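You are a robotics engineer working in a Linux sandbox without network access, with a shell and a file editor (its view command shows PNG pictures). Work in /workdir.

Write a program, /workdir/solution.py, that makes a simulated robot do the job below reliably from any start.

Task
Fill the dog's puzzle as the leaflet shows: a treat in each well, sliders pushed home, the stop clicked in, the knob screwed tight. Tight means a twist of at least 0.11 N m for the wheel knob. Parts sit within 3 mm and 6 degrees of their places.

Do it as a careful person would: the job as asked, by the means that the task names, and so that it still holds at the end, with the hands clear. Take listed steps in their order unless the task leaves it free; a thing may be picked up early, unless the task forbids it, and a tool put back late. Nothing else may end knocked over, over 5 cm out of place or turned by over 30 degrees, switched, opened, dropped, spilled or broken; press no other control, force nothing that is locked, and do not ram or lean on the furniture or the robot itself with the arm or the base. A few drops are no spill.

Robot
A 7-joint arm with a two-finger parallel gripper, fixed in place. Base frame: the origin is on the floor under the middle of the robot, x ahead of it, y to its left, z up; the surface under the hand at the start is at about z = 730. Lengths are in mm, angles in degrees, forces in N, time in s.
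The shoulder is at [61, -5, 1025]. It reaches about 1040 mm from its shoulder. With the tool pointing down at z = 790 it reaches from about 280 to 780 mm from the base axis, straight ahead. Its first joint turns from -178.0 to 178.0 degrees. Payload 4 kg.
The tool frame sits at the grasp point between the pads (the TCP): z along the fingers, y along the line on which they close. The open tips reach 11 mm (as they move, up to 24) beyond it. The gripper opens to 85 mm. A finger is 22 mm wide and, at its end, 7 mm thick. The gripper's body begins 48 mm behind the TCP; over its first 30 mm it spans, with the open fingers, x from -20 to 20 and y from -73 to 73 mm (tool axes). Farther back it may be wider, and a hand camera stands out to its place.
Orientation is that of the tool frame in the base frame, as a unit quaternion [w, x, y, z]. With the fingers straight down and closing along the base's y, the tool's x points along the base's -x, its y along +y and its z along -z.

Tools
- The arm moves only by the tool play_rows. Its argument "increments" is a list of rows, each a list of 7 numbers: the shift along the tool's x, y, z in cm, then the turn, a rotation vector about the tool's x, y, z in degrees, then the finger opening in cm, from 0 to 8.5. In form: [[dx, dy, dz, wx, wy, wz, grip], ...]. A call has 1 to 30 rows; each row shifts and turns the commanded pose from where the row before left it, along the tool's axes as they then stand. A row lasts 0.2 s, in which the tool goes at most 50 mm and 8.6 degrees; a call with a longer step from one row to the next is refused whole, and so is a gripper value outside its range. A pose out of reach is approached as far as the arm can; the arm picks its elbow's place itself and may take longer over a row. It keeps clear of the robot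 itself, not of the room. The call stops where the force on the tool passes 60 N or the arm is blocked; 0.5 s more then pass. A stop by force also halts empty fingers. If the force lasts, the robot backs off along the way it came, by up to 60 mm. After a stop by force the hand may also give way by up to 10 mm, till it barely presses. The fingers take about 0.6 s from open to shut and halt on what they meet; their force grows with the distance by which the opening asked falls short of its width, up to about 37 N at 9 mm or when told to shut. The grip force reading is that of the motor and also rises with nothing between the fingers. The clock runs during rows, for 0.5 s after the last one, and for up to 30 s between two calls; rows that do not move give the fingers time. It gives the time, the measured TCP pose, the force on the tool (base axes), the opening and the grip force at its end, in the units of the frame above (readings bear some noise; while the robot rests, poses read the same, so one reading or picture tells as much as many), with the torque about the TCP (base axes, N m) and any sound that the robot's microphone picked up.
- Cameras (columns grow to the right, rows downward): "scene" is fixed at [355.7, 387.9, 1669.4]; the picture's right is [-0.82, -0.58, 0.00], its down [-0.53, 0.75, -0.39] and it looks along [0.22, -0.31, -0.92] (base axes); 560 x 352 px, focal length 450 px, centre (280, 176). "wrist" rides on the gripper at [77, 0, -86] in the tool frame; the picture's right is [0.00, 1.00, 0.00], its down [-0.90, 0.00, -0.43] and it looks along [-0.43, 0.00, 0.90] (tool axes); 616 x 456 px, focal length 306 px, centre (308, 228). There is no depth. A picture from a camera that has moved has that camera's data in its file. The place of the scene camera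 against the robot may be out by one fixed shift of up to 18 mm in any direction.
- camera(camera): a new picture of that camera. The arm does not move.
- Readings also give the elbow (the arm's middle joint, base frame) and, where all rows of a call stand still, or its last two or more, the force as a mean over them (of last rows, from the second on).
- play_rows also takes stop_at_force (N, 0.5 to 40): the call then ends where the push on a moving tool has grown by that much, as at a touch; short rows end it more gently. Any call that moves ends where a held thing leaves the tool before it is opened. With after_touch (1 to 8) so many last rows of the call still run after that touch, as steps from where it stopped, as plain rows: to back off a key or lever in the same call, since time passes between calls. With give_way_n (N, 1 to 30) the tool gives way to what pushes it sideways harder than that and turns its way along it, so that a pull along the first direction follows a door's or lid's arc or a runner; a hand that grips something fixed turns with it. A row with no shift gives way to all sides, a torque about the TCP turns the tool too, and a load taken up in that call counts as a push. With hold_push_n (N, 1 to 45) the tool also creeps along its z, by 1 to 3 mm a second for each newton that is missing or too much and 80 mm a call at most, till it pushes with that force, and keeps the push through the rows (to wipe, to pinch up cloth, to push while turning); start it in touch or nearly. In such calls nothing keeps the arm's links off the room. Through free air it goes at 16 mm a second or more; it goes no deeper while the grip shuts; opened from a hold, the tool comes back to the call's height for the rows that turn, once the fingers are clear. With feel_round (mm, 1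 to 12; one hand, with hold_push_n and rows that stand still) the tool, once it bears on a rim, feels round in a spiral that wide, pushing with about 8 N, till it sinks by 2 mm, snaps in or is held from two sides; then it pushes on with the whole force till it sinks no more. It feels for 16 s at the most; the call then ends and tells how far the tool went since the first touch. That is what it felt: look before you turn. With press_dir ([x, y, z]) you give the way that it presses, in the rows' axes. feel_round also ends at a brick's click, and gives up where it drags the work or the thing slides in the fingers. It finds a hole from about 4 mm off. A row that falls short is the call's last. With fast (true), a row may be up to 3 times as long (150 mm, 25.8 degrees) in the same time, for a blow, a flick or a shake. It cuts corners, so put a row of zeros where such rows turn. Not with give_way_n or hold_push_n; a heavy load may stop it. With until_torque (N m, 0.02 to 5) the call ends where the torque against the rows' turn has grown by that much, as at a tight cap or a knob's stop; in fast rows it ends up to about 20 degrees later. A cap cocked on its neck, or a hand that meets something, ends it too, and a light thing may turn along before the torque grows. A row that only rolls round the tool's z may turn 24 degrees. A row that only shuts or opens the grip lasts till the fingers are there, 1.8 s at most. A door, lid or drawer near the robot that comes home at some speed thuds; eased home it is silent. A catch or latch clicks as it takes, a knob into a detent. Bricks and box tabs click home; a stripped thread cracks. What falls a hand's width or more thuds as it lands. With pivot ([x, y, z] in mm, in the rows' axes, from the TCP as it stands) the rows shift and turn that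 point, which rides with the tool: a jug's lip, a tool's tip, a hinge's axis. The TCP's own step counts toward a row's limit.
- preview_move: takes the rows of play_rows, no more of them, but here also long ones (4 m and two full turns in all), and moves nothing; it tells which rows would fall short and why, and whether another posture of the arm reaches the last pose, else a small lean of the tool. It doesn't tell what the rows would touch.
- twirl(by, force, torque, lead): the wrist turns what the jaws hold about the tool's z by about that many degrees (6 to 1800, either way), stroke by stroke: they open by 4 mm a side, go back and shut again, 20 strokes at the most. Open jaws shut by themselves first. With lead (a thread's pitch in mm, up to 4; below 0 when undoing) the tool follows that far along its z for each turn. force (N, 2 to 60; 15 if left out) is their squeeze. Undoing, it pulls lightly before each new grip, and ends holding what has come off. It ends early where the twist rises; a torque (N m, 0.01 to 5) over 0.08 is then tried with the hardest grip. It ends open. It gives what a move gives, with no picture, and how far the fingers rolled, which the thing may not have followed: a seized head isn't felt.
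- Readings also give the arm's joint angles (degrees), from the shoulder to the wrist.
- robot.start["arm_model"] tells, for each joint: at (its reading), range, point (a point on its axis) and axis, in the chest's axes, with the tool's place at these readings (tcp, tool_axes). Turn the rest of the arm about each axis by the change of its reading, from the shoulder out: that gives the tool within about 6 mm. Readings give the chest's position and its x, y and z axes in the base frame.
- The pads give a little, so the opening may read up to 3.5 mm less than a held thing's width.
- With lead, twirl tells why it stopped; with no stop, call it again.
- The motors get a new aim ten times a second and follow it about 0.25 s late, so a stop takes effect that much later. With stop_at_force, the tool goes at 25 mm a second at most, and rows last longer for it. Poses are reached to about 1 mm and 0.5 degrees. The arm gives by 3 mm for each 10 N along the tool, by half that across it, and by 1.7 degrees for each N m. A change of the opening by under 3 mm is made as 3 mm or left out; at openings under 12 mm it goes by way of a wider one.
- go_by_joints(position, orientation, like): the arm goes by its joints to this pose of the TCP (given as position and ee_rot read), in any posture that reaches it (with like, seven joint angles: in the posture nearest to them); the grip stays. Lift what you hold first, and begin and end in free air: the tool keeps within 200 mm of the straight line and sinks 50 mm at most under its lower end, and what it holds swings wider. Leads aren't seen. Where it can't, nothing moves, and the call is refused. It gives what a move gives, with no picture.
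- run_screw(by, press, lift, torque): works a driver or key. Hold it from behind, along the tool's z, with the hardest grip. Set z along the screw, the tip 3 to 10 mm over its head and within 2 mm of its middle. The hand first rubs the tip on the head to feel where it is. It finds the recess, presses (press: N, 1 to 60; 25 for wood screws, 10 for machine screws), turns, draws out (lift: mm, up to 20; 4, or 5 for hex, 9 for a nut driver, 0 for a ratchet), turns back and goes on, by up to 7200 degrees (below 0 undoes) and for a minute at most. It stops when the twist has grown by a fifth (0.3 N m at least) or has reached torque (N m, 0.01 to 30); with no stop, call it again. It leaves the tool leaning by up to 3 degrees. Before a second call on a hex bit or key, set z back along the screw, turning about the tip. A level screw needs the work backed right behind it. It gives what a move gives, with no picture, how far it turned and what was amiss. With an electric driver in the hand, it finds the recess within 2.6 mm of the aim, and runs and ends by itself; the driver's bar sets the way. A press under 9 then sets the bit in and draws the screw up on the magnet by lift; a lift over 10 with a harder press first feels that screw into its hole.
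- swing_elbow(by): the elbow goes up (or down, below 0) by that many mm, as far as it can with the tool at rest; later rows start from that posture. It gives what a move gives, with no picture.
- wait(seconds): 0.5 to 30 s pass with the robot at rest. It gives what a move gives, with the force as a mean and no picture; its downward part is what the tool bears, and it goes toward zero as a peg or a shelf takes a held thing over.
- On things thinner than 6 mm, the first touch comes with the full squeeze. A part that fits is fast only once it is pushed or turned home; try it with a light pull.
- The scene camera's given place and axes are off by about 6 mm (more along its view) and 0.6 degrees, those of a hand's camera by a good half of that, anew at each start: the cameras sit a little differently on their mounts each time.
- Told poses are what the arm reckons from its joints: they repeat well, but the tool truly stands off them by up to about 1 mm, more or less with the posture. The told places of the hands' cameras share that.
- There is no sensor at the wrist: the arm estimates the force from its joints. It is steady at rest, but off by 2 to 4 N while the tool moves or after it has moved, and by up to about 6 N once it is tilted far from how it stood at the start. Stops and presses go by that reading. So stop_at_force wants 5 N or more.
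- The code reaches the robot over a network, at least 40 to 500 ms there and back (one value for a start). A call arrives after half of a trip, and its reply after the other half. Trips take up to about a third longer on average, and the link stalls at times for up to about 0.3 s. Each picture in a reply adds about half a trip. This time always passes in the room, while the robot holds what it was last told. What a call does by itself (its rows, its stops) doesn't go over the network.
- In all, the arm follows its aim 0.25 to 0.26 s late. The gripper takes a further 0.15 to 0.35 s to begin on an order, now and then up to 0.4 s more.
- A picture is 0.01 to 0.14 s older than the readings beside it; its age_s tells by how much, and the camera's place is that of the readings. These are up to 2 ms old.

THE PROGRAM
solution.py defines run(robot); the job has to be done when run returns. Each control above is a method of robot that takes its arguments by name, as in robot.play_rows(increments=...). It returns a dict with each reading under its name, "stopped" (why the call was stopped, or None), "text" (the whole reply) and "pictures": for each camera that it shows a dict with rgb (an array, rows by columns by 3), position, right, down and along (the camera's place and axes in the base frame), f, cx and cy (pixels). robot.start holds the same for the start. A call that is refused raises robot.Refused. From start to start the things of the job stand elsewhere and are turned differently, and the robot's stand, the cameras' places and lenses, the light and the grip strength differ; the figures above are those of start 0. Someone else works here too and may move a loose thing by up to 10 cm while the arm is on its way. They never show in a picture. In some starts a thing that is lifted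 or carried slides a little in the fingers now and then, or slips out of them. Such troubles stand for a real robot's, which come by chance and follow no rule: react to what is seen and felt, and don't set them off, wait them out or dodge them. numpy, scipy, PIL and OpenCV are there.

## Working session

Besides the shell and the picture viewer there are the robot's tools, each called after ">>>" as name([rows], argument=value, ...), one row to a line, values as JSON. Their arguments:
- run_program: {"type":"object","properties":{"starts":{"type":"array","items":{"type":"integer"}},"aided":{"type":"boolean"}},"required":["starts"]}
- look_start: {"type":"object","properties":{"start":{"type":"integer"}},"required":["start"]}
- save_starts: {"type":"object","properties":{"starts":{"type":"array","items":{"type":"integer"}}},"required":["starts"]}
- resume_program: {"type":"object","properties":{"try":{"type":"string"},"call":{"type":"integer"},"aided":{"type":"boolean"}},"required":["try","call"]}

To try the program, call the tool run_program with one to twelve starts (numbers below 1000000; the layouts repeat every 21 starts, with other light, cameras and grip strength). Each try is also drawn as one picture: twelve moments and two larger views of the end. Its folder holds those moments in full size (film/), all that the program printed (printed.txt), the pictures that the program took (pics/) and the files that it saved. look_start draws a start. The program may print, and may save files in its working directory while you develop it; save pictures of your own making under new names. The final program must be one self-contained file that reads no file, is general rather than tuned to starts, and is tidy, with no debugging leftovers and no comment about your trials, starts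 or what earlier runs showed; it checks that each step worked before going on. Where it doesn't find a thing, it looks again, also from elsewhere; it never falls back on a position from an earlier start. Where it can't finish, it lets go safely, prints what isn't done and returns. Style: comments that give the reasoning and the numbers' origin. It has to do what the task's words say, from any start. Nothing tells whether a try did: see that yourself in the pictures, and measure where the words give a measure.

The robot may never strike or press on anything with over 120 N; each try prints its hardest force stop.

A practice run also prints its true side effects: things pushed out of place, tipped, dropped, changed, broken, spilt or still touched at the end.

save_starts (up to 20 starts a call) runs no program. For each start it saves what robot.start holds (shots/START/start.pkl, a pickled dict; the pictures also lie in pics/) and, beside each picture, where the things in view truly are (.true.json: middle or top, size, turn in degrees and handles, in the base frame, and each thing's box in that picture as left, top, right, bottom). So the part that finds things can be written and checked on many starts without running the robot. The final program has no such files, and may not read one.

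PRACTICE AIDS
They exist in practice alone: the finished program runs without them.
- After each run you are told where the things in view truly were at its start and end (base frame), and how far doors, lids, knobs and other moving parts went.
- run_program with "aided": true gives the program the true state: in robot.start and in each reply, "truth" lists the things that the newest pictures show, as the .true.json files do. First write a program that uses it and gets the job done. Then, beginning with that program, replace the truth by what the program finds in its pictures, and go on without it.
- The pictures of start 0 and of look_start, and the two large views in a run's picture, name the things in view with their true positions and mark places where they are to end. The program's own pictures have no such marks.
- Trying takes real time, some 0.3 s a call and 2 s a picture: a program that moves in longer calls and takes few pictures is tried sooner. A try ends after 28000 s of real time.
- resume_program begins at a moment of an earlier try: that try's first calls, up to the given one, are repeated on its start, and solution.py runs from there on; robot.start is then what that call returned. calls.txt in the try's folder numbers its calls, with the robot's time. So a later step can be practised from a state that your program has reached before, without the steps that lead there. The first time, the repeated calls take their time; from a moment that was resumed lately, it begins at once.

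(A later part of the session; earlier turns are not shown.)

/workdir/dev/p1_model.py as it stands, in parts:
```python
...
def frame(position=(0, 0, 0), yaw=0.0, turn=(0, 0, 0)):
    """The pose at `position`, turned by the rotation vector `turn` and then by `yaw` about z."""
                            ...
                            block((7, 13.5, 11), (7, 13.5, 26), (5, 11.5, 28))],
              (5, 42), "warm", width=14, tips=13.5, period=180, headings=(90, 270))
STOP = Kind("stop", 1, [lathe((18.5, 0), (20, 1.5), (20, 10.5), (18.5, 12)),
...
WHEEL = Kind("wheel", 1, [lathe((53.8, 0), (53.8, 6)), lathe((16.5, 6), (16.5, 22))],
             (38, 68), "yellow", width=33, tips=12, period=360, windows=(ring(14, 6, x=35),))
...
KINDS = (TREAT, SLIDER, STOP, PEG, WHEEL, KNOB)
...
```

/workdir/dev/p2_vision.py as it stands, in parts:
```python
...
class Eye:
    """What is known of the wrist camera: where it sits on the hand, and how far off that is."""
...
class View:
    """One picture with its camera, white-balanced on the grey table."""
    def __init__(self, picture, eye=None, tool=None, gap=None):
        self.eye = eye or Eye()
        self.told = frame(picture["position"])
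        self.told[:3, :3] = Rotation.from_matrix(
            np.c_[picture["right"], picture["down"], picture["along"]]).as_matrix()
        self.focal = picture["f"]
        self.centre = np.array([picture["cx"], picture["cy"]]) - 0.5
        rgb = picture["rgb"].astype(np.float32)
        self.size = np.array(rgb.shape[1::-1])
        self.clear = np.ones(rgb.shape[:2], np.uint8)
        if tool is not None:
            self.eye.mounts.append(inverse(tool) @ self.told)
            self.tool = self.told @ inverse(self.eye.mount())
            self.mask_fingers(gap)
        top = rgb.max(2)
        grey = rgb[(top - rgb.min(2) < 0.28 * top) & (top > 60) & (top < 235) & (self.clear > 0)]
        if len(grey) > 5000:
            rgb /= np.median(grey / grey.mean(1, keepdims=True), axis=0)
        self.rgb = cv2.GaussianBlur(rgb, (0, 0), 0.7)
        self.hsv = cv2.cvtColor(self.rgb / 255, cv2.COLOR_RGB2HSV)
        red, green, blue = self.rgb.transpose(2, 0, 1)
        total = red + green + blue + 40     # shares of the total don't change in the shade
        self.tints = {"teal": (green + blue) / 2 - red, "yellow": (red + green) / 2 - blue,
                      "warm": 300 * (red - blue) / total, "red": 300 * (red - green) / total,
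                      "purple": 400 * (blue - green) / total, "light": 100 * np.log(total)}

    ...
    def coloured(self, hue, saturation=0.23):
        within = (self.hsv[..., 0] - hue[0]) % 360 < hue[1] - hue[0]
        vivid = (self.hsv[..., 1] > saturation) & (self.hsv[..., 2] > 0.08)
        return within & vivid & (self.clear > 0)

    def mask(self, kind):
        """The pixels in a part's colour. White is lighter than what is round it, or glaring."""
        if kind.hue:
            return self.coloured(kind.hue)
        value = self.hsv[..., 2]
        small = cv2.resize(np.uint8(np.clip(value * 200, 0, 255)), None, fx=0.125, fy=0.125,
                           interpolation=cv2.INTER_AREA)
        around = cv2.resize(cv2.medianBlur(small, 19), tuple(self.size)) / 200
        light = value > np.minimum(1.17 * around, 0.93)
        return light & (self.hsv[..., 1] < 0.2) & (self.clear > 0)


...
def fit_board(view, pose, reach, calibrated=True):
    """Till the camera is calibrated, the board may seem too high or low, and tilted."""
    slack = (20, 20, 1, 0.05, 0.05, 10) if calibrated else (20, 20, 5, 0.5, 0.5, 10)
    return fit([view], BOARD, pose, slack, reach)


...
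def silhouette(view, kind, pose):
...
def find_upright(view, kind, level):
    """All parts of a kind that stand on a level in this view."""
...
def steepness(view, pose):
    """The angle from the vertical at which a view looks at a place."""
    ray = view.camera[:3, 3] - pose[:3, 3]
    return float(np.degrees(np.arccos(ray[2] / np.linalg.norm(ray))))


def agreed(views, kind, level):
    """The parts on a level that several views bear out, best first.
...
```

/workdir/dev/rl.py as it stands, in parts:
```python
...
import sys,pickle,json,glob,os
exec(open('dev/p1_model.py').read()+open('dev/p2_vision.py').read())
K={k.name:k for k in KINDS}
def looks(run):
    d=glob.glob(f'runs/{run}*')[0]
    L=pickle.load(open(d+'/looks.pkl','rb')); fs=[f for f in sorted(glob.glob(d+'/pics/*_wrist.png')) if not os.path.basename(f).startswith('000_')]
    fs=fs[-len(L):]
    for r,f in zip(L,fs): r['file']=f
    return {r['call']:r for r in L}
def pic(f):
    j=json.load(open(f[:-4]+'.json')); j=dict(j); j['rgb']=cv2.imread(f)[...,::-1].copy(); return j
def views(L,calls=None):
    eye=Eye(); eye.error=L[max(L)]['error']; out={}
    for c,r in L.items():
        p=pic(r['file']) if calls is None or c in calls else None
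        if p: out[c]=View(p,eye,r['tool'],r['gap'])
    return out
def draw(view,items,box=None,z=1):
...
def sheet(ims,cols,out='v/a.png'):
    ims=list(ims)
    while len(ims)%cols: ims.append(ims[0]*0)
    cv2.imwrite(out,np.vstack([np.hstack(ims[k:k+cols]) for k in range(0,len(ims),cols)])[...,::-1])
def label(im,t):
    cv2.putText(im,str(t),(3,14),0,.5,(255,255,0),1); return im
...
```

>>> run_program(starts=[300,301,302,303,304,305,306,307,308,309,310,311])

```text
start 300: the program ran to its end; ended at 738 s after 328 calls; force stops 0; side effects: none; picture: runs/013_start300/film.png
truly, at the start (base frame, mm): dog puzzle board middle [718.0, 151.0, 760.0], turned -99.0 degrees; round dog treat middle [513.0, 464.0, 736.0], turned -176.0 degrees; round dog treat middle [537.0, 177.0, 736.0], turned 146.0 degrees; round dog treat middle [468.0, 399.0, 736.0], turned -38.0 degrees; round dog treat middle [512.0, 224.0, 736.0], turned 24.0 degrees; round dog treat middle [571.0, 120.0, 736.0], turned -58.0 degrees; window wheel middle [653.0, 422.0, 741.0], turned 10.0 degrees; slider middle [776.0, -51.0, 744.0], turned 22.0 degrees; slider middle [546.0, 59.0, 744.0], turned -69.0 degrees; cover peg middle [589.0, -68.0, 753.0], turned -116.0 degrees; wheel knob middle [471.0, 300.0, 739.0], turned 25.0 degrees; track stop middle [729.0, -120.0, 744.0], turned -31.0 degrees
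truly, at the end (base frame, mm): dog puzzle board middle [718.0, 151.0, 760.0], turned -99.0 degrees; window wheel middle [729.0, 216.0, 771.0], turned -99.0 degrees; slider middle [728.0, 115.0, 774.0], turned -99.0 degrees; slider middle [763.0, 110.0, 774.0], turned -99.0 degrees; cover peg middle [732.0, 50.0, 775.0], turned -116.0 degrees; wheel knob middle [728.0, 216.0, 792.0], turned -107.0 degrees; track stop middle [670.0, 125.0, 774.0], turned -11.0 degrees; puzzle leaflet middle [942.0, 212.0, 863.0], turned -91.0 degrees; capacitor middle [695.0, 528.0, 777.0], turned -70.0 degrees; small valve middle [631.0, 537.0, 767.0], turned -90.0 degrees; small valve middle [575.0, 537.0, 767.0], turned -90.0 degrees; tall valve middle [695.0, 597.0, 791.0], turned -120.0 degrees; small valve middle [631.0, 593.0, 767.0], turned -90.0 degrees
Looking again: the wheel is not in its place
Looking again: no wheel is to be seen
Looking again: no wheel is to be seen
Looking again: no wheel is to be seen
Looking again: no wheel is to be seen
The puzzle is filled and the knob is tight.

start 301: the program ran to its end; ended at 468 s after 203 calls; force stops 0; side effects: none; picture: runs/013_start301/film.png
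truly, at the start (base frame, mm): dog puzzle board middle [527.0, 202.0, 760.0], turned -99.0 degrees; round dog treat middle [424.0, 385.0, 736.0], turned -102.0 degrees; round dog treat middle [476.0, 387.0, 736.0], turned 29.0 degrees; round dog treat middle [404.0, 523.0, 736.0], turned 157.0 degrees; round dog treat middle [685.0, 348.0, 736.0], turned 116.0 degrees; round dog treat middle [380.0, 300.0, 736.0], turned 115.0 degrees; window wheel middle [597.0, 449.0, 741.0], turned -27.0 degrees; slider middle [708.0, 87.0, 744.0], turned -167.0 degrees; slider middle [696.0, 3.0, 744.0], turned -99.0 degrees; cover peg middle [503.0, 18.0, 753.0], turned 150.0 degrees; wheel knob middle [376.0, 213.0, 739.0], turned 124.0 degrees; track stop middle [379.0, 43.0, 744.0], turned 128.0 degrees
truly, at the end (base frame, mm): dog puzzle board middle [526.0, 202.0, 760.0], turned -99.0 degrees; window wheel middle [538.0, 267.0, 771.0], turned -100.0 degrees; slider middle [572.0, 160.0, 774.0], turned -99.0 degrees; slider middle [537.0, 165.0, 774.0], turned -99.0 degrees; cover peg middle [541.0, 100.0, 775.0], turned 121.0 degrees; wheel knob middle [537.0, 267.0, 792.0], turned -1.0 degrees; track stop middle [479.0, 175.0, 774.0], turned 139.0 degrees; puzzle leaflet middle [862.0, 204.0, 863.0], turned -91.0 degrees; capacitor middle [595.0, 578.0, 777.0], turned -70.0 degrees; small valve middle [531.0, 587.0, 767.0], turned -90.0 degrees; small valve middle [475.0, 587.0, 767.0], turned -90.0 degrees; tall valve middle [595.0, 647.0, 791.0], turned -120.0 degrees; small valve middle [531.0, 643.0, 767.0], turned -90.0 degrees; pilot bulb middle [473.0, 645.0, 753.0], turned -90.0 degrees; valve block middle [535.0, 647.0, 739.0], turned -90.0 degrees
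The puzzle is filled and the knob is tight.

start 302: the program ran to its end; ended at 476 s after 203 calls; force stops 0; side effects: none; picture: runs/013_start302/film.png
truly, at the start (base frame, mm): dog puzzle board middle [625.0, 65.0, 760.0], turned -90.0 degrees; round dog treat middle [441.0, 113.0, 736.0], turned -161.0 degrees; round dog treat middle [452.0, 171.0, 736.0], turned -81.0 degrees; round dog treat middle [426.0, 264.0, 736.0], turned 40.0 degrees; round dog treat middle [504.0, 120.0, 736.0], turned -13.0 degrees; round dog treat middle [743.0, 184.0, 736.0], turned 13.0 degrees; window wheel middle [646.0, 316.0, 741.0], turned -174.0 degrees; slider middle [470.0, -132.0, 744.0], turned -137.0 degrees; slider middle [488.0, 23.0, 744.0], turned -62.0 degrees; cover peg middle [546.0, -153.0, 753.0], turned 138.0 degrees; wheel knob middle [514.0, 328.0, 739.0], turned 12.0 degrees; track stop middle [417.0, -22.0, 744.0], turned -27.0 degrees; small valve middle [525.0, 437.0, 767.0], turned -90.0 degrees; pilot bulb middle [523.0, 495.0, 753.0], turned -90.0 degrees; small valve middle [581.0, 437.0, 767.0], turned -90.0 degrees; small valve middle [581.0, 493.0, 767.0], turned -90.0 degrees
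truly, at the end (base frame, mm): dog puzzle board middle [625.0, 65.0, 760.0], turned -90.0 degrees; window wheel middle [626.0, 131.0, 771.0], turned -90.0 degrees; slider middle [641.0, 32.0, 774.0], turned -90.0 degrees; slider middle [677.0, 32.0, 774.0], turned -90.0 degrees; cover peg middle [656.0, -32.0, 775.0], turned 148.0 degrees; wheel knob middle [625.0, 131.0, 792.0], turned -121.0 degrees; track stop middle [583.0, 31.0, 774.0], turned -18.0 degrees; capacitor middle [645.0, 428.0, 777.0], turned -70.0 degrees; puzzle leaflet middle [896.0, -42.0, 863.0], turned -96.0 degrees; small valve middle [581.0, 437.0, 767.0], turned -90.0 degrees; small valve middle [525.0, 437.0, 767.0], turned -90.0 degrees; tall valve middle [645.0, 497.0, 791.0], turned -120.0 degrees; small valve middle [581.0, 493.0, 767.0], turned -90.0 degrees; valve block middle [585.0, 497.0, 739.0], turned -90.0 degrees
The puzzle is filled and the knob is tight.

start 303: the program ran to its end; ended at 483 s after 204 calls; force stops 0; side effects: none; picture: runs/013_start303/film.png
truly, at the start (base frame, mm): dog puzzle board middle [571.0, 10.0, 760.0], turned -81.0 degrees; round dog treat middle [329.0, 222.0, 736.0], turned -146.0 degrees; round dog treat middle [376.0, 226.0, 736.0], turned 22.0 degrees; round dog treat middle [517.0, 229.0, 736.0], turned -130.0 degrees; round dog treat middle [462.0, 316.0, 736.0], turned -21.0 degrees; round dog treat middle [319.0, -73.0, 736.0], turned 29.0 degrees; window wheel middle [586.0, 357.0, 741.0], turned -4.0 degrees; slider middle [381.0, 99.0, 744.0], turned -173.0 degrees; slider middle [326.0, 17.0, 744.0], turned -111.0 degrees; cover peg middle [626.0, -182.0, 753.0], turned 66.0 degrees; wheel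 knob middle [346.0, 316.0, 739.0], turned -139.0 degrees; track stop middle [399.0, 11.0, 744.0], turned -122.0 degrees; small valve middle [425.0, 487.0, 767.0], turned -90.0 degrees; small valve middle [481.0, 487.0, 767.0], turned -90.0 degrees; pilot bulb middle [423.0, 545.0, 753.0], turned -90.0 degrees; small valve middle [481.0, 543.0, 767.0], turned -90.0 degrees
truly, at the end (base frame, mm): dog puzzle board middle [571.0, 11.0, 760.0], turned -81.0 degrees; window wheel middle [560.0, 76.0, 771.0], turned -80.0 degrees; slider middle [628.0, -15.0, 774.0], turned 99.0 degrees; slider middle [592.0, -20.0, 774.0], turned -81.0 degrees; cover peg middle [617.0, -81.0, 775.0], turned 56.0 degrees; wheel knob middle [560.0, 76.0, 792.0], turned 23.0 degrees; track stop middle [535.0, -29.0, 774.0], turned -122.0 degrees; puzzle leaflet middle [821.0, 83.0, 863.0], turned -88.0 degrees; capacitor middle [545.0, 478.0, 777.0], turned -70.0 degrees; small valve middle [481.0, 487.0, 767.0], turned -90.0 degrees
The puzzle is filled and the knob is tight.

start 304: the program ran to its end; ended at 523 s after 234 calls; force stops 0; side effects: none; picture: runs/013_start304/film.png
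truly, at the start (base frame, mm): dog puzzle board middle [595.0, 127.0, 760.0], turned -171.0 degrees; round dog treat middle [403.0, -112.0, 736.0], turned 167.0 degrees; round dog treat middle [377.0, 344.0, 736.0], turned -44.0 degrees; round dog treat middle [379.0, 263.0, 736.0], turned -146.0 degrees; round dog treat middle [418.0, -27.0, 736.0], turned -15.0 degrees; round dog treat middle [391.0, 428.0, 736.0], turned -74.0 degrees; window wheel middle [485.0, 319.0, 741.0], turned -166.0 degrees; slider middle [604.0, -159.0, 744.0], turned -158.0 degrees; slider middle [436.0, -197.0, 744.0], turned 125.0 degrees; cover peg middle [527.0, -188.0, 753.0], turned 131.0 degrees; wheel knob middle [409.0, 118.0, 739.0], turned -59.0 degrees; track stop middle [503.0, -22.0, 744.0], turned -63.0 degrees; puzzle leaflet middle [874.0, 39.0, 863.0], turned -88.0 degrees
truly, at the end (base frame, mm): dog puzzle board middle [595.0, 128.0, 760.0], turned -170.0 degrees; window wheel middle [660.0, 139.0, 771.0], turned -172.0 degrees; slider middle [571.0, 71.0, 774.0], turned -170.0 degrees; slider middle [565.0, 107.0, 774.0], turned -170.0 degrees; cover peg middle [504.0, 82.0, 775.0], turned 100.0 degrees; wheel knob middle [660.0, 139.0, 792.0], turned -170.0 degrees; track stop middle [555.0, 164.0, 774.0], turned -44.0 degrees; puzzle leaflet middle [874.0, 39.0, 863.0], turned -88.0 degrees; capacitor middle [595.0, 428.0, 777.0], turned -70.0 degrees; small valve middle [531.0, 437.0, 767.0], turned -90.0 degrees; small valve middle [475.0, 437.0, 767.0], turned -90.0 degrees; tall valve middle [595.0, 497.0, 791.0], turned -120.0 degrees; small valve middle [531.0, 493.0, 767.0], turned -90.0 degrees; valve block middle [535.0, 497.0, 739.0], turned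 -90.0 degrees
Looking again: stopped in row 4: the held thing left the tool; the commanded pose is now the measured one
The puzzle is filled and the knob is tight.

start 305: the program ran to its end; ended at 436 s after 204 calls; force stops 0; side effects: none; picture: runs/013_start305/film.png
truly, at the start (base frame, mm): dog puzzle board middle [559.0, 49.0, 760.0], turned -89.0 degrees; round dog treat middle [707.0, 145.0, 736.0], turned 54.0 degrees; round dog treat middle [400.0, 322.0, 736.0], turned -112.0 degrees; round dog treat middle [472.0, 284.0, 736.0], turned 105.0 degrees; round dog treat middle [421.0, 274.0, 736.0], turned 172.0 degrees; round dog treat middle [387.0, 91.0, 736.0], turned -13.0 degrees; window wheel middle [599.0, 285.0, 741.0], turned 136.0 degrees; slider middle [492.0, -178.0, 744.0], turned -51.0 degrees; slider middle [382.0, -164.0, 744.0], turned -138.0 degrees; cover peg middle [396.0, -38.0, 753.0], turned 138.0 degrees; wheel knob middle [476.0, 217.0, 739.0], turned -72.0 degrees; track stop middle [719.0, -211.0, 744.0], turned 67.0 degrees
truly, at the end (base frame, mm): dog puzzle board middle [559.0, 49.0, 760.0], turned -89.0 degrees; window wheel middle [558.0, 115.0, 771.0], turned -89.0 degrees; slider middle [612.0, 16.0, 774.0], turned -89.0 degrees; slider middle [576.0, 16.0, 774.0], turned -89.0 degrees; cover peg middle [591.0, -47.0, 775.0], turned 163.0 degrees; wheel knob middle [558.0, 115.0, 792.0], turned 153.0 degrees; track stop middle [517.0, 14.0, 774.0], turned -32.0 degrees; puzzle leaflet middle [848.0, 131.0, 863.0], turned -92.0 degrees; capacitor middle [595.0, 428.0, 777.0], turned -70.0 degrees; small valve middle [531.0, 437.0, 767.0], turned -90.0 degrees; small valve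 middle [475.0, 437.0, 767.0], turned -90.0 degrees; tall valve middle [595.0, 497.0, 791.0], turned -120.0 degrees; small valve middle [531.0, 493.0, 767.0], turned -90.0 degrees; pilot bulb middle [473.0, 495.0, 753.0], turned -90.0 degrees; valve block middle [535.0, 497.0, 739.0], turned -90.0 degrees
The puzzle is filled and the knob is tight.

start 306: the program ran to its end; ended at 562 s after 226 calls; force stops 0; side effects: none; picture: runs/013_start306/film.png
truly, at the start (base frame, mm): dog puzzle board middle [525.0, 165.0, 760.0], turned -90.0 degrees; round dog treat middle [408.0, 402.0, 736.0], turned -98.0 degrees; round dog treat middle [350.0, 279.0, 736.0], turned -145.0 degrees; round dog treat middle [654.0, 133.0, 736.0], turned 163.0 degrees; round dog treat middle [393.0, 131.0, 736.0], turned -28.0 degrees; round dog treat middle [377.0, 190.0, 736.0], turned 72.0 degrees; window wheel middle [601.0, 389.0, 741.0], turned 13.0 degrees; slider middle [405.0, -78.0, 744.0], turned 128.0 degrees; slider middle [632.0, -43.0, 744.0], turned 114.0 degrees; cover peg middle [547.0, -33.0, 753.0], turned -84.0 degrees; wheel knob middle [336.0, 371.0, 739.0], turned 50.0 degrees; track stop middle [328.0, 122.0, 744.0], turned -48.0 degrees; capacitor middle [545.0, 528.0, 777.0], turned -70.0 degrees; small valve middle [481.0, 537.0, 767.0], turned -90.0 degrees; small valve middle [425.0, 537.0, 767.0], turned -90.0 degrees; tall valve middle [545.0, 597.0, 791.0], turned -120.0 degrees
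truly, at the end (base frame, mm): dog puzzle board middle [525.0, 165.0, 760.0], turned -90.0 degrees; window wheel middle [525.0, 232.0, 771.0], turned -90.0 degrees; slider middle [577.0, 132.0, 774.0], turned 90.0 degrees; slider middle [541.0, 132.0, 774.0], turned -90.0 degrees; cover peg middle [556.0, 68.0, 775.0], turned -124.0 degrees; wheel knob middle [525.0, 231.0, 792.0], turned -92.0 degrees; track stop middle [482.0, 131.0, 774.0], turned -57.0 degrees; puzzle leaflet middle [797.0, 122.0, 863.0], turned -86.0 degrees; capacitor middle [545.0, 528.0, 777.0], turned -70.0 degrees; small valve middle [481.0, 537.0, 767.0], turned -90.0 degrees; small valve middle [425.0, 537.0, 767.0], turned -90.0 degrees; tall valve middle [545.0, 597.0, 791.0], turned -120.0 degrees; small valve middle [481.0, 593.0, 767.0], turned -90.0 degrees; valve block middle [485.0, 597.0, 739.0], turned -90.0 degrees
Looking again: the fingers did not close on the treat
The puzzle is filled and the knob is tight.

start 307: the program ran to its end; ended at 452 s after 204 calls; force stops 0; side effects: none; picture: runs/013_start307/film.png
truly, at the start (base frame, mm): dog puzzle board middle [605.0, 139.0, 760.0], turned 102.0 degrees; round dog treat middle [365.0, 438.0, 736.0], turned 70.0 degrees; round dog treat middle [389.0, 229.0, 736.0], turned -145.0 degrees; round dog treat middle [489.0, 431.0, 736.0], turned -92.0 degrees; round dog treat middle [413.0, 180.0, 736.0], turned -16.0 degrees; round dog treat middle [370.0, 153.0, 736.0], turned -115.0 degrees; window wheel middle [597.0, 401.0, 741.0], turned 23.0 degrees; slider middle [663.0, -112.0, 744.0], turned 108.0 degrees; slider middle [441.0, -134.0, 744.0], turned -107.0 degrees; cover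 peg middle [542.0, -64.0, 753.0], turned -78.0 degrees; wheel knob middle [423.0, 71.0, 739.0], turned -64.0 degrees; track stop middle [432.0, -50.0, 744.0], turned 146.0 degrees
truly, at the end (base frame, mm): dog puzzle board middle [604.0, 138.0, 760.0], turned 102.0 degrees; window wheel middle [617.0, 74.0, 771.0], turned 103.0 degrees; slider middle [546.0, 161.0, 774.0], turned -78.0 degrees; slider middle [581.0, 168.0, 774.0], turned -78.0 degrees; cover peg middle [554.0, 227.0, 775.0], turned -106.0 degrees; wheel knob middle [618.0, 74.0, 792.0], turned 174.0 degrees; track stop middle [638.0, 181.0, 774.0], turned 168.0 degrees; puzzle leaflet middle [846.0, 69.0, 863.0], turned -94.0 degrees
The puzzle is filled and the knob is tight.

start 308: the program ran to its end; ended at 546 s after 218 calls; force stops 0; side effects: none; picture: runs/013_start308/film.png
truly, at the start (base frame, mm): dog puzzle board middle [669.0, 117.0, 760.0], turned -89.0 degrees; round dog treat middle [501.0, 129.0, 736.0], turned -63.0 degrees; round dog treat middle [538.0, 20.0, 736.0], turned -37.0 degrees; round dog treat middle [560.0, 383.0, 736.0], turned 128.0 degrees; round dog treat middle [545.0, 167.0, 736.0], turned 170.0 degrees; round dog treat middle [482.0, -27.0, 736.0], turned -21.0 degrees; window wheel middle [755.0, 342.0, 741.0], turned 118.0 degrees; slider middle [807.0, 170.0, 744.0], turned -174.0 degrees; slider middle [738.0, -172.0, 744.0], turned 91.0 degrees; cover peg middle [708.0, -94.0, 753.0], turned 103.0 degrees; wheel knob middle [582.0, 297.0, 739.0], turned 99.0 degrees; track stop middle [596.0, -121.0, 744.0], turned 79.0 degrees
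truly, at the end (base frame, mm): dog puzzle board middle [669.0, 117.0, 760.0], turned -89.0 degrees; window wheel middle [668.0, 183.0, 771.0], turned -89.0 degrees; slider middle [722.0, 84.0, 774.0], turned -89.0 degrees; slider middle [686.0, 84.0, 774.0], turned -89.0 degrees; cover peg middle [701.0, 19.0, 775.0], turned 53.0 degrees; wheel knob middle [668.0, 183.0, 792.0], turned -24.0 degrees; track stop middle [628.0, 82.0, 774.0], turned 101.0 degrees; puzzle leaflet middle [975.0, 90.0, 863.0], turned -92.0 degrees; capacitor middle [695.0, 478.0, 777.0], turned -70.0 degrees; small valve middle [631.0, 487.0, 767.0], turned -90.0 degrees; small valve middle [575.0, 487.0, 767.0], turned -90.0 degrees; tall valve middle [695.0, 547.0, 791.0], turned -120.0 degrees; small valve middle [631.0, 543.0, 767.0], turned -90.0 degrees; pilot bulb middle [573.0, 545.0, 753.0], turned -90.0 degrees; valve block middle [635.0, 547.0, 739.0], turned -90.0 degrees
The puzzle is filled and the knob is tight.

start 309: the program ran to its end; ended at 456 s after 206 calls; force stops 0; side effects: none; picture: runs/013_start309/film.png
truly, at the start (base frame, mm): dog puzzle board middle [728.0, 156.0, 760.0], turned -96.0 degrees; round dog treat middle [665.0, 367.0, 736.0], turned -167.0 degrees; round dog treat middle [567.0, 78.0, 736.0], turned 126.0 degrees; round dog treat middle [556.0, 447.0, 736.0], turned 10.0 degrees; round dog treat middle [605.0, 434.0, 736.0], turned 57.0 degrees; round dog treat middle [574.0, 131.0, 736.0], turned -174.0 degrees; window wheel middle [767.0, 399.0, 741.0], turned 176.0 degrees; slider middle [748.0, -66.0, 744.0], turned -176.0 degrees; slider middle [840.0, -18.0, 744.0], turned 71.0 degrees; cover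 peg middle [567.0, -22.0, 753.0], turned 6.0 degrees; wheel knob middle [586.0, 309.0, 739.0], turned -92.0 degrees; track stop middle [524.0, 237.0, 744.0], turned -45.0 degrees; small valve middle [625.0, 537.0, 767.0], turned -90.0 degrees
truly, at the end (base frame, mm): dog puzzle board middle [728.0, 157.0, 760.0], turned -96.0 degrees; window wheel middle [735.0, 222.0, 771.0], turned -97.0 degrees; slider middle [776.0, 117.0, 774.0], turned 84.0 degrees; slider middle [740.0, 121.0, 774.0], turned 84.0 degrees; cover peg middle [748.0, 55.0, 775.0], turned -41.0 degrees; wheel knob middle [736.0, 222.0, 792.0], turned 137.0 degrees; track stop middle [682.0, 127.0, 774.0], turned -61.0 degrees; puzzle leaflet middle [1016.0, 211.0, 863.0], turned -87.0 degrees; capacitor middle [745.0, 528.0, 777.0], turned -70.0 degrees; small valve middle [681.0, 537.0, 767.0], turned -90.0 degrees; small valve middle [625.0, 537.0, 767.0], turned -90.0 degrees; tall valve middle [745.0, 597.0, 791.0], turned -120.0 degrees; small valve middle [681.0, 593.0, 767.0], turned -90.0 degrees; valve block middle [685.0, 597.0, 739.0], turned -90.0 degrees; pilot bulb middle [623.0, 595.0, 753.0], turned -90.0 degrees
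The puzzle is filled and the knob is tight.

start 310: the program ran to its end; ended at 461 s after 209 calls; force stops 0; side effects: none; picture: runs/013_start310/film.png
truly, at the start (base frame, mm): dog puzzle board middle [585.0, 104.0, 760.0], turned -84.0 degrees; round dog treat middle [439.0, 355.0, 736.0], turned 109.0 degrees; round dog treat middle [417.0, 222.0, 736.0], turned 100.0 degrees; round dog treat middle [519.0, 343.0, 736.0], turned -162.0 degrees; round dog treat middle [397.0, 121.0, 736.0], turned 82.0 degrees; round dog treat middle [438.0, 103.0, 736.0], turned 3.0 degrees; window wheel middle [638.0, 360.0, 741.0], turned 8.0 degrees; slider middle [463.0, -75.0, 744.0], turned 136.0 degrees; slider middle [568.0, -170.0, 744.0], turned 27.0 degrees; cover peg middle [694.0, -157.0, 753.0], turned -70.0 degrees; wheel knob middle [377.0, -70.0, 739.0], turned 70.0 degrees; track stop middle [597.0, -73.0, 744.0], turned 178.0 degrees; puzzle leaflet middle [844.0, 42.0, 863.0], turned -89.0 degrees; capacitor middle [595.0, 478.0, 777.0], turned -70.0 degrees; small valve middle [531.0, 487.0, 767.0], turned -90.0 degrees; small valve middle [475.0, 487.0, 767.0], turned -90.0 degrees
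truly, at the end (base frame, mm): dog puzzle board middle [585.0, 104.0, 760.0], turned -85.0 degrees; window wheel middle [579.0, 169.0, 771.0], turned -85.0 degrees; slider middle [640.0, 75.0, 774.0], turned 95.0 degrees; slider middle [604.0, 71.0, 774.0], turned -85.0 degrees; cover peg middle [624.0, 9.0, 775.0], turned -94.0 degrees; wheel knob middle [579.0, 170.0, 792.0], turned -13.0 degrees; track stop middle [546.0, 66.0, 774.0], turned -166.0 degrees; puzzle leaflet middle [844.0, 42.0, 863.0], turned -89.0 degrees; capacitor middle [595.0, 478.0, 777.0], turned -70.0 degrees; small valve middle [531.0, 487.0, 767.0], turned -90.0 degrees; small valve middle [475.0, 487.0, 767.0], turned -90.0 degrees; tall valve middle [595.0, 547.0, 791.0], turned -120.0 degrees; small valve middle [531.0, 543.0, 767.0], turned -90.0 degrees; valve block middle [535.0, 547.0, 739.0], turned -90.0 degrees
The puzzle is filled and the knob is tight.

start 311: the program ran to its end; ended at 497 s after 206 calls; force stops 0; side effects: none; picture: runs/013_start311/film.png
truly, at the start (base frame, mm): dog puzzle board middle [609.0, 84.0, 760.0], turned -95.0 degrees; round dog treat middle [562.0, 371.0, 736.0], turned -27.0 degrees; round dog treat middle [509.0, 310.0, 736.0], turned 63.0 degrees; round dog treat middle [440.0, 42.0, 736.0], turned 16.0 degrees; round dog treat middle [747.0, 202.0, 736.0], turned -141.0 degrees; round dog treat middle [490.0, 356.0, 736.0], turned -62.0 degrees; window wheel middle [688.0, 311.0, 741.0], turned -47.0 degrees; slider middle [457.0, 177.0, 744.0], turned 180.0 degrees; slider middle [691.0, -107.0, 744.0], turned 63.0 degrees; cover peg middle [606.0, -115.0, 753.0], turned -34.0 degrees; wheel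 knob middle [476.0, -96.0, 739.0], turned -25.0 degrees; track stop middle [498.0, -172.0, 744.0], turned -99.0 degrees
truly, at the end (base frame, mm): dog puzzle board middle [609.0, 84.0, 760.0], turned -95.0 degrees; window wheel middle [614.0, 150.0, 771.0], turned -95.0 degrees; slider middle [657.0, 45.0, 774.0], turned -95.0 degrees; slider middle [621.0, 48.0, 774.0], turned -95.0 degrees; cover peg middle [630.0, -15.0, 775.0], turned 1.0 degrees; wheel knob middle [615.0, 150.0, 792.0], turned -116.0 degrees; track stop middle [563.0, 54.0, 774.0], turned -144.0 degrees; puzzle leaflet middle [911.0, 187.0, 863.0], turned -89.0 degrees; capacitor middle [645.0, 478.0, 777.0], turned -70.0 degrees; small valve middle [581.0, 487.0, 767.0], turned -90.0 degrees; small valve middle [525.0, 487.0, 767.0], turned -90.0 degrees; tall valve middle [645.0, 547.0, 791.0], turned -120.0 degrees; small valve middle [581.0, 543.0, 767.0], turned -90.0 degrees
The puzzle is filled and the knob is tight.
```

```bash
cd /workdir; cat > dev/rf.py <<'E'
"""views of a run of the final program (no looks.pkl)"""
exec(open('dev/rl.py').read())
def fviews(run,sel=None):
    fs=[f for f in sorted(glob.glob(f'runs/{run}/pics/*_wrist.png')) if not os.path.basename(f).startswith('000_')]
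    return fs if sel is None else [View(pic(f)) for f in fs[sel]]
E
python3 - <<'E'
exec(open('dev/rf.py').read())
fs=fviews('013_start300'); print(len(fs),[os.path.basename(f)[:3] for f in fs][40:62])
ims=[]
for k in range(len(fs)):
    if 47<=k<=53 or k in(len(fs)-7,):
        v=View(pic(fs[k])); m=v.mask(WHEEL); ps=find_upright(v,WHEEL,760.)
        im=draw(v,[(WHEEL,p.pose) for p in ps]); e=cv2.morphologyEx(np.uint8(m),cv2.MORPH_GRADIENT,np.ones((2,2)))>0; im[e]=(255,0,0)
        ims.append(label(cv2.resize(im,None,fx=.55,fy=.55,interpolation=cv2.INTER_AREA),f'{k} {[round(float(p.score),2) for p in ps]}'))
sheet(ims,4)
E
```

```text
100 ['182', '186', '190', '193', '199', '202', '205', '210', '213', '217', '220', '226', '229', '231', '233', '235', '237', '242', '244', '246', '248', '251']
```

View /workdir/v/a.png

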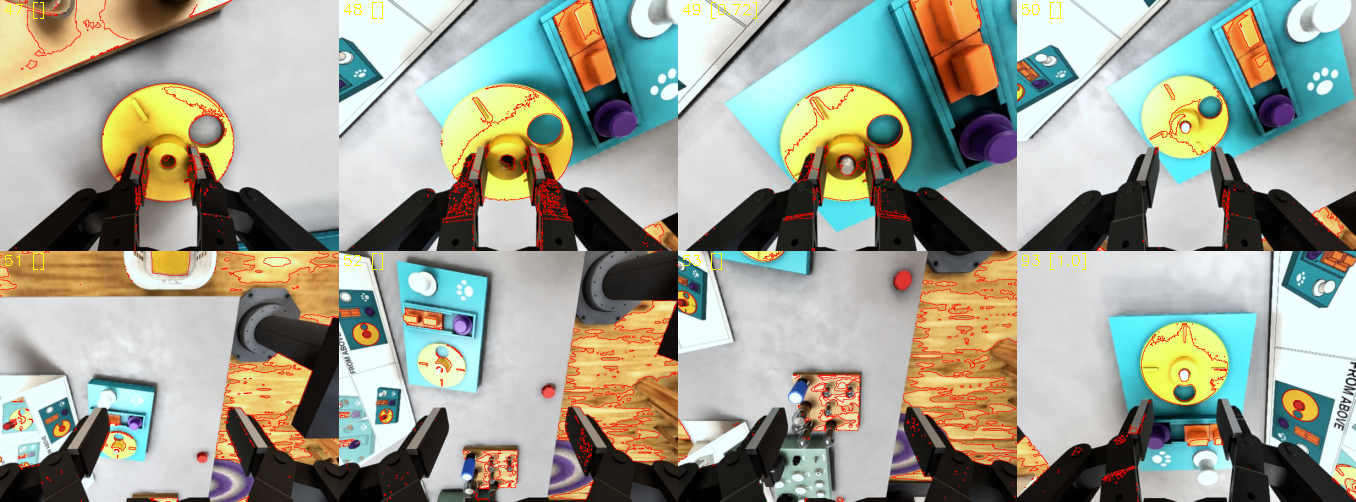

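```bash
cd /workdir; cat > dev/tc.py <<'E'
exec(open('dev/rf.py').read())
fs=fviews('013_start300')
for k,(x,y) in ((48,(230,190)),(50,(255,200)),(52,(160,225))):
    p=pic(fs[k]); v=View(p); print(k,p['rgb'][y-3:y+4,x-3:x+4].mean((0,1)).round(),v.rgb[y-3:y+4,x-3:x+4].mean((0,1)).round(),v.hsv[y-3:y+4,x-3:x+4].mean((0,1)).round(2))
# the share of each part's silhouette in its mask, and its hue/saturation, in the aided survey views
N={'treat':'round dog treat','slider':'slider','stop':'track stop','cover peg':'cover peg','wheel':'window wheel','knob':'wheel knob'}
import collections
S=collections.defaultdict(list)
for f in sorted(glob.glob('runs/012*')+glob.glob('runs/009*')):
    L=looks(os.path.basename(f)); cs=sorted(L)[:9]
    for c,v in views(L,cs).items():
        for t in L[c]['truth'] or []:
            for k in KINDS:
                if t['name']==N[k.name] and k.hue:
                    P=frame((*t['centre'][:2],730),t['yaw']); a=cv2.erode(np.uint8(silhouette(v,k,P)),np.ones((5,5)))>0
                    if a.sum()>40 and steepness(v,P)<45:
                        h=v.hsv[a]; S[k.name,f[-3:]].append((np.median((h[:,0]+60)%360-60),np.median(h[:,1]),v.mask(k)[a].mean()))
for k in KINDS:
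    if k.hue:
        A=np.array([[*np.percentile(np.array(x)[:,0],(10,90)),np.percentile(np.array(x)[:,1],10),np.percentile(np.array(x)[:,2],10)] for (n,s),x in S.items() if n==k.name])
        print(k.name,k.hue,'hue',A[:,0].min().round(),A[:,1].max().round(),'sat',np.sort(A[:,2])[:3].round(2),'fill',np.sort(A[:,3])[:3].round(2))
E
python3 dev/tc.py
```

```text
48 [255. 255. 186.] [241. 258. 195.] [76.53  0.25  1.01]
50 [255. 255. 174.] [240. 258. 183.] [74.32  0.29  1.01]
52 [255. 255. 190.] [241. 258. 198.] [77.31  0.23  1.01]
treat (-15, 40) hue 22.0 28.0 sat [0.48 0.53 0.54] fill [0.61 0.89 0.97]
slider (5, 42) hue 17.0 26.0 sat [0.56 0.59 0.59] fill [0.87 1.   1.  ]
stop (240, 295) hue 262.0 268.0 sat [0.49 0.5  0.5 ] fill [0.84 0.88 0.93]
wheel (38, 68) hue 50.0 68.0 sat [0.21 0.29 0.31] fill [0.27 0.47 0.78]
knob (-20, 12) hue -1.0 2.0 sat [0.47 0.48 0.54] fill [0.86 0.9  1.  ]
```

```bash
cd /workdir; cp solution.py dev/solution_v013.py; cp dev/p1_model.py dev/p2_vision.py dev/old3/; python3 - <<'E'
def sub(f,a,b):
    s=open(f).read(); assert s.count(a)==1,(f,a[:60],s.count(a)); open(f,'w').write(s.replace(a,b))
V='dev/p2_vision.py'
sub(V,"""            rgb /= np.median(grey / grey.mean(1, keepdims=True), axis=0)
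""","""            gains = 1 / np.median(grey / grey.mean(1, keepdims=True), axis=0)
            # Channels that are burnt out all get the same gain, or glaring yellow would turn green.
            rgb *= gains + (gains.max() - gains) * np.clip((rgb - 225) / 30, 0, 1)
""")
sub(V,"""            return self.coloured(kind.hue)
""","""            return self.coloured(kind.hue, 0.14 if kind is WHEEL else 0.23)     # glare pales yellow
""")
sub('dev/p1_model.py','(5, 42), "warm"','(5, 48), "warm"')
E
cat > dev/tx.py <<'E'
import sys
OLD=sys.argv[1]=='old'
src=open('dev/rl.py').read()
if OLD: src=src.replace('dev/p1_','dev/old3/p1_').replace('dev/p2_','dev/old3/p2_')
exec(src)
from multiprocessing import Pool
N={'treat':'round dog treat','slider':'slider','stop':'track stop','cover peg':'cover peg','wheel':'window wheel','knob':'wheel knob'}
G={'1':(1,1,1),'bright':(1.25,1.25,1.25),'warm':(1.27,1.17,1.07),'cold':(1.07,1.15,1.25),'dark':(.6,.6,.6)}
def one(a):
    d,g=a; L=looks(os.path.basename(d)); cs=sorted(L)[:9]; eye=Eye(); eye.error=L[max(L)]['error']; V=[]; T={}
    for c in cs:
        p=pic(L[c]['file']); p['rgb']=np.uint8(np.clip(p['rgb']*np.array(G[g]),0,255)); V.append(View(p,eye,L[c]['tool'],L[c]['gap']))
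        for t in L[c]['truth']: T[t['name'],round(t['centre'][0]/8),round(t['centre'][1]/8)]=t
    bad=[]
    for k in KINDS:
        ps=agreed(V,k,730.)[:k.count]; ts=[t for t in T.values() if t['name']==N[k.name]]
        n=sum(min(np.linalg.norm(p.pose[:2,3]-t['centre'][:2]) for t in ts)<5 for p in ps)
        if n<k.count: bad.append(k.name[-5:])
    b=L[sorted(L)[10]]['board']; sc=[fit_board(v,b,4)[1] for v in V[-3:]]
    if sorted(sc)[1]<.7: bad.append('board')
    return g,d[-3:],bad
ds=sorted(glob.glob('runs/012*'))+sorted(glob.glob('runs/009*'))[:-1]
with Pool(2) as P: R=P.map(one,[(d,g) for g in sys.argv[2:] for d in ds],1)
for g in sys.argv[2:]: print(g,len(ds),' '.join(f"{s}:{','.join(b)}" for h,s,b in R if h==g and b))
E
export OMP_NUM_THREADS=1; time python3 dev/tx.py old 1 bright; python3 dev/tx.py new 1 bright warm cold dark; python3 - <<'E'
exec(open('dev/rf.py').read())
fs=fviews('013_start300')
print([(k,[round(float(p.score),2) for p in find_upright(View(pic(fs[k])),WHEEL,760.)]) for k in (50,52,55,56,58,61)])
E
```

```text
1 21 
bright 21 219:wheel 108:wheel
1 21 
bright 21 219:wheel
warm 21 
cold 21 
dark 21 
[(50, [1.0]), (52, [0.98]), (55, [1.0]), (56, []), (58, [1.0]), (61, [0.76])]
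real	1m53.230s
user	3m39.499s
sys	0m2.116s
```

```bash
cd /workdir && cat dev/final.sh && ls dev runs && sh dev/final.sh && wc -l solution.py && awk 'length>100' solution.py | wc -l && grep -n "DBG\|say(" solution.py | head; diff solution.py dev/solution_v013.py
```

```text
#!/bin/bash
cd /workdir/dev && cat p1_model.py p2_vision.py p3_arm.py p4_table.py p5_job.py | grep -v '# DBG$' > ../solution.py && python3 -m py_compile ../solution.py && rm -rf ../__pycache__
dev:
ba.py
ba3.pkl
build.sh
e1.py
explib.py
final.sh
old2
old3
p0_dbg.py
p1_model.py
p2_vision.py
p3_arm.py
p4_table.py
p5_job.py
p6_stage.py
parts.py
rf.py
rl.py
sheet.py
show.sh
solution_dbg.py
solution_v013.py
tc.py
tf.py
tf2.py
tf3.py
tp.py
tr.py
ts.py
tsl.py
tst.py
tv.py
tv2.py
tx.py

runs:
002_start20
003_start3
004_start3
005_start3
006_start7
007_start0
008_start24
008_start26
008_start35
008_start36
009_start101
009_start102
009_start103
009_start104
009_start105
009_start106
009_start107
009_start108
009_start109
009_start111
009_start112
009_start113
010_start101
010_start102
010_start103
010_start104
010_start107
010_start111
010_start112
010_start113
011_start200
011_start201
011_start202
011_start203
011_start204
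011_start205
011_start206
011_start207
011_start208
011_start209
011_start210
011_start211
012_start212
012_start213
012_start214
012_start215
012_start216
012_start217
012_start218
012_start219
012_start220
012_start221
013_start300
013_start301
013_start302
013_start303
013_start304
013_start305
013_start306
013_start307
013_start308
013_start309
013_start310
013_start311
1517 solution.py
0
136c136
<               (5, 48), "warm", width=14, tips=13.5, period=180, headings=(90, 270))
---
>               (5, 42), "warm", width=14, tips=13.5, period=180, headings=(90, 270))
250,252c250
<             gains = 1 / np.median(grey / grey.mean(1, keepdims=True), axis=0)
<             # Channels that are burnt out all get the same gain, or glaring yellow would turn green.
<             rgb *= gains + (gains.max() - gains) * np.clip((rgb - 225) / 30, 0, 1)
---
>             rgb /= np.median(grey / grey.mean(1, keepdims=True), axis=0)
318c316
<             return self.coloured(kind.hue, 0.14 if kind is WHEEL else 0.23)     # glare pales yellow
---
>             return self.coloured(kind.hue)
```

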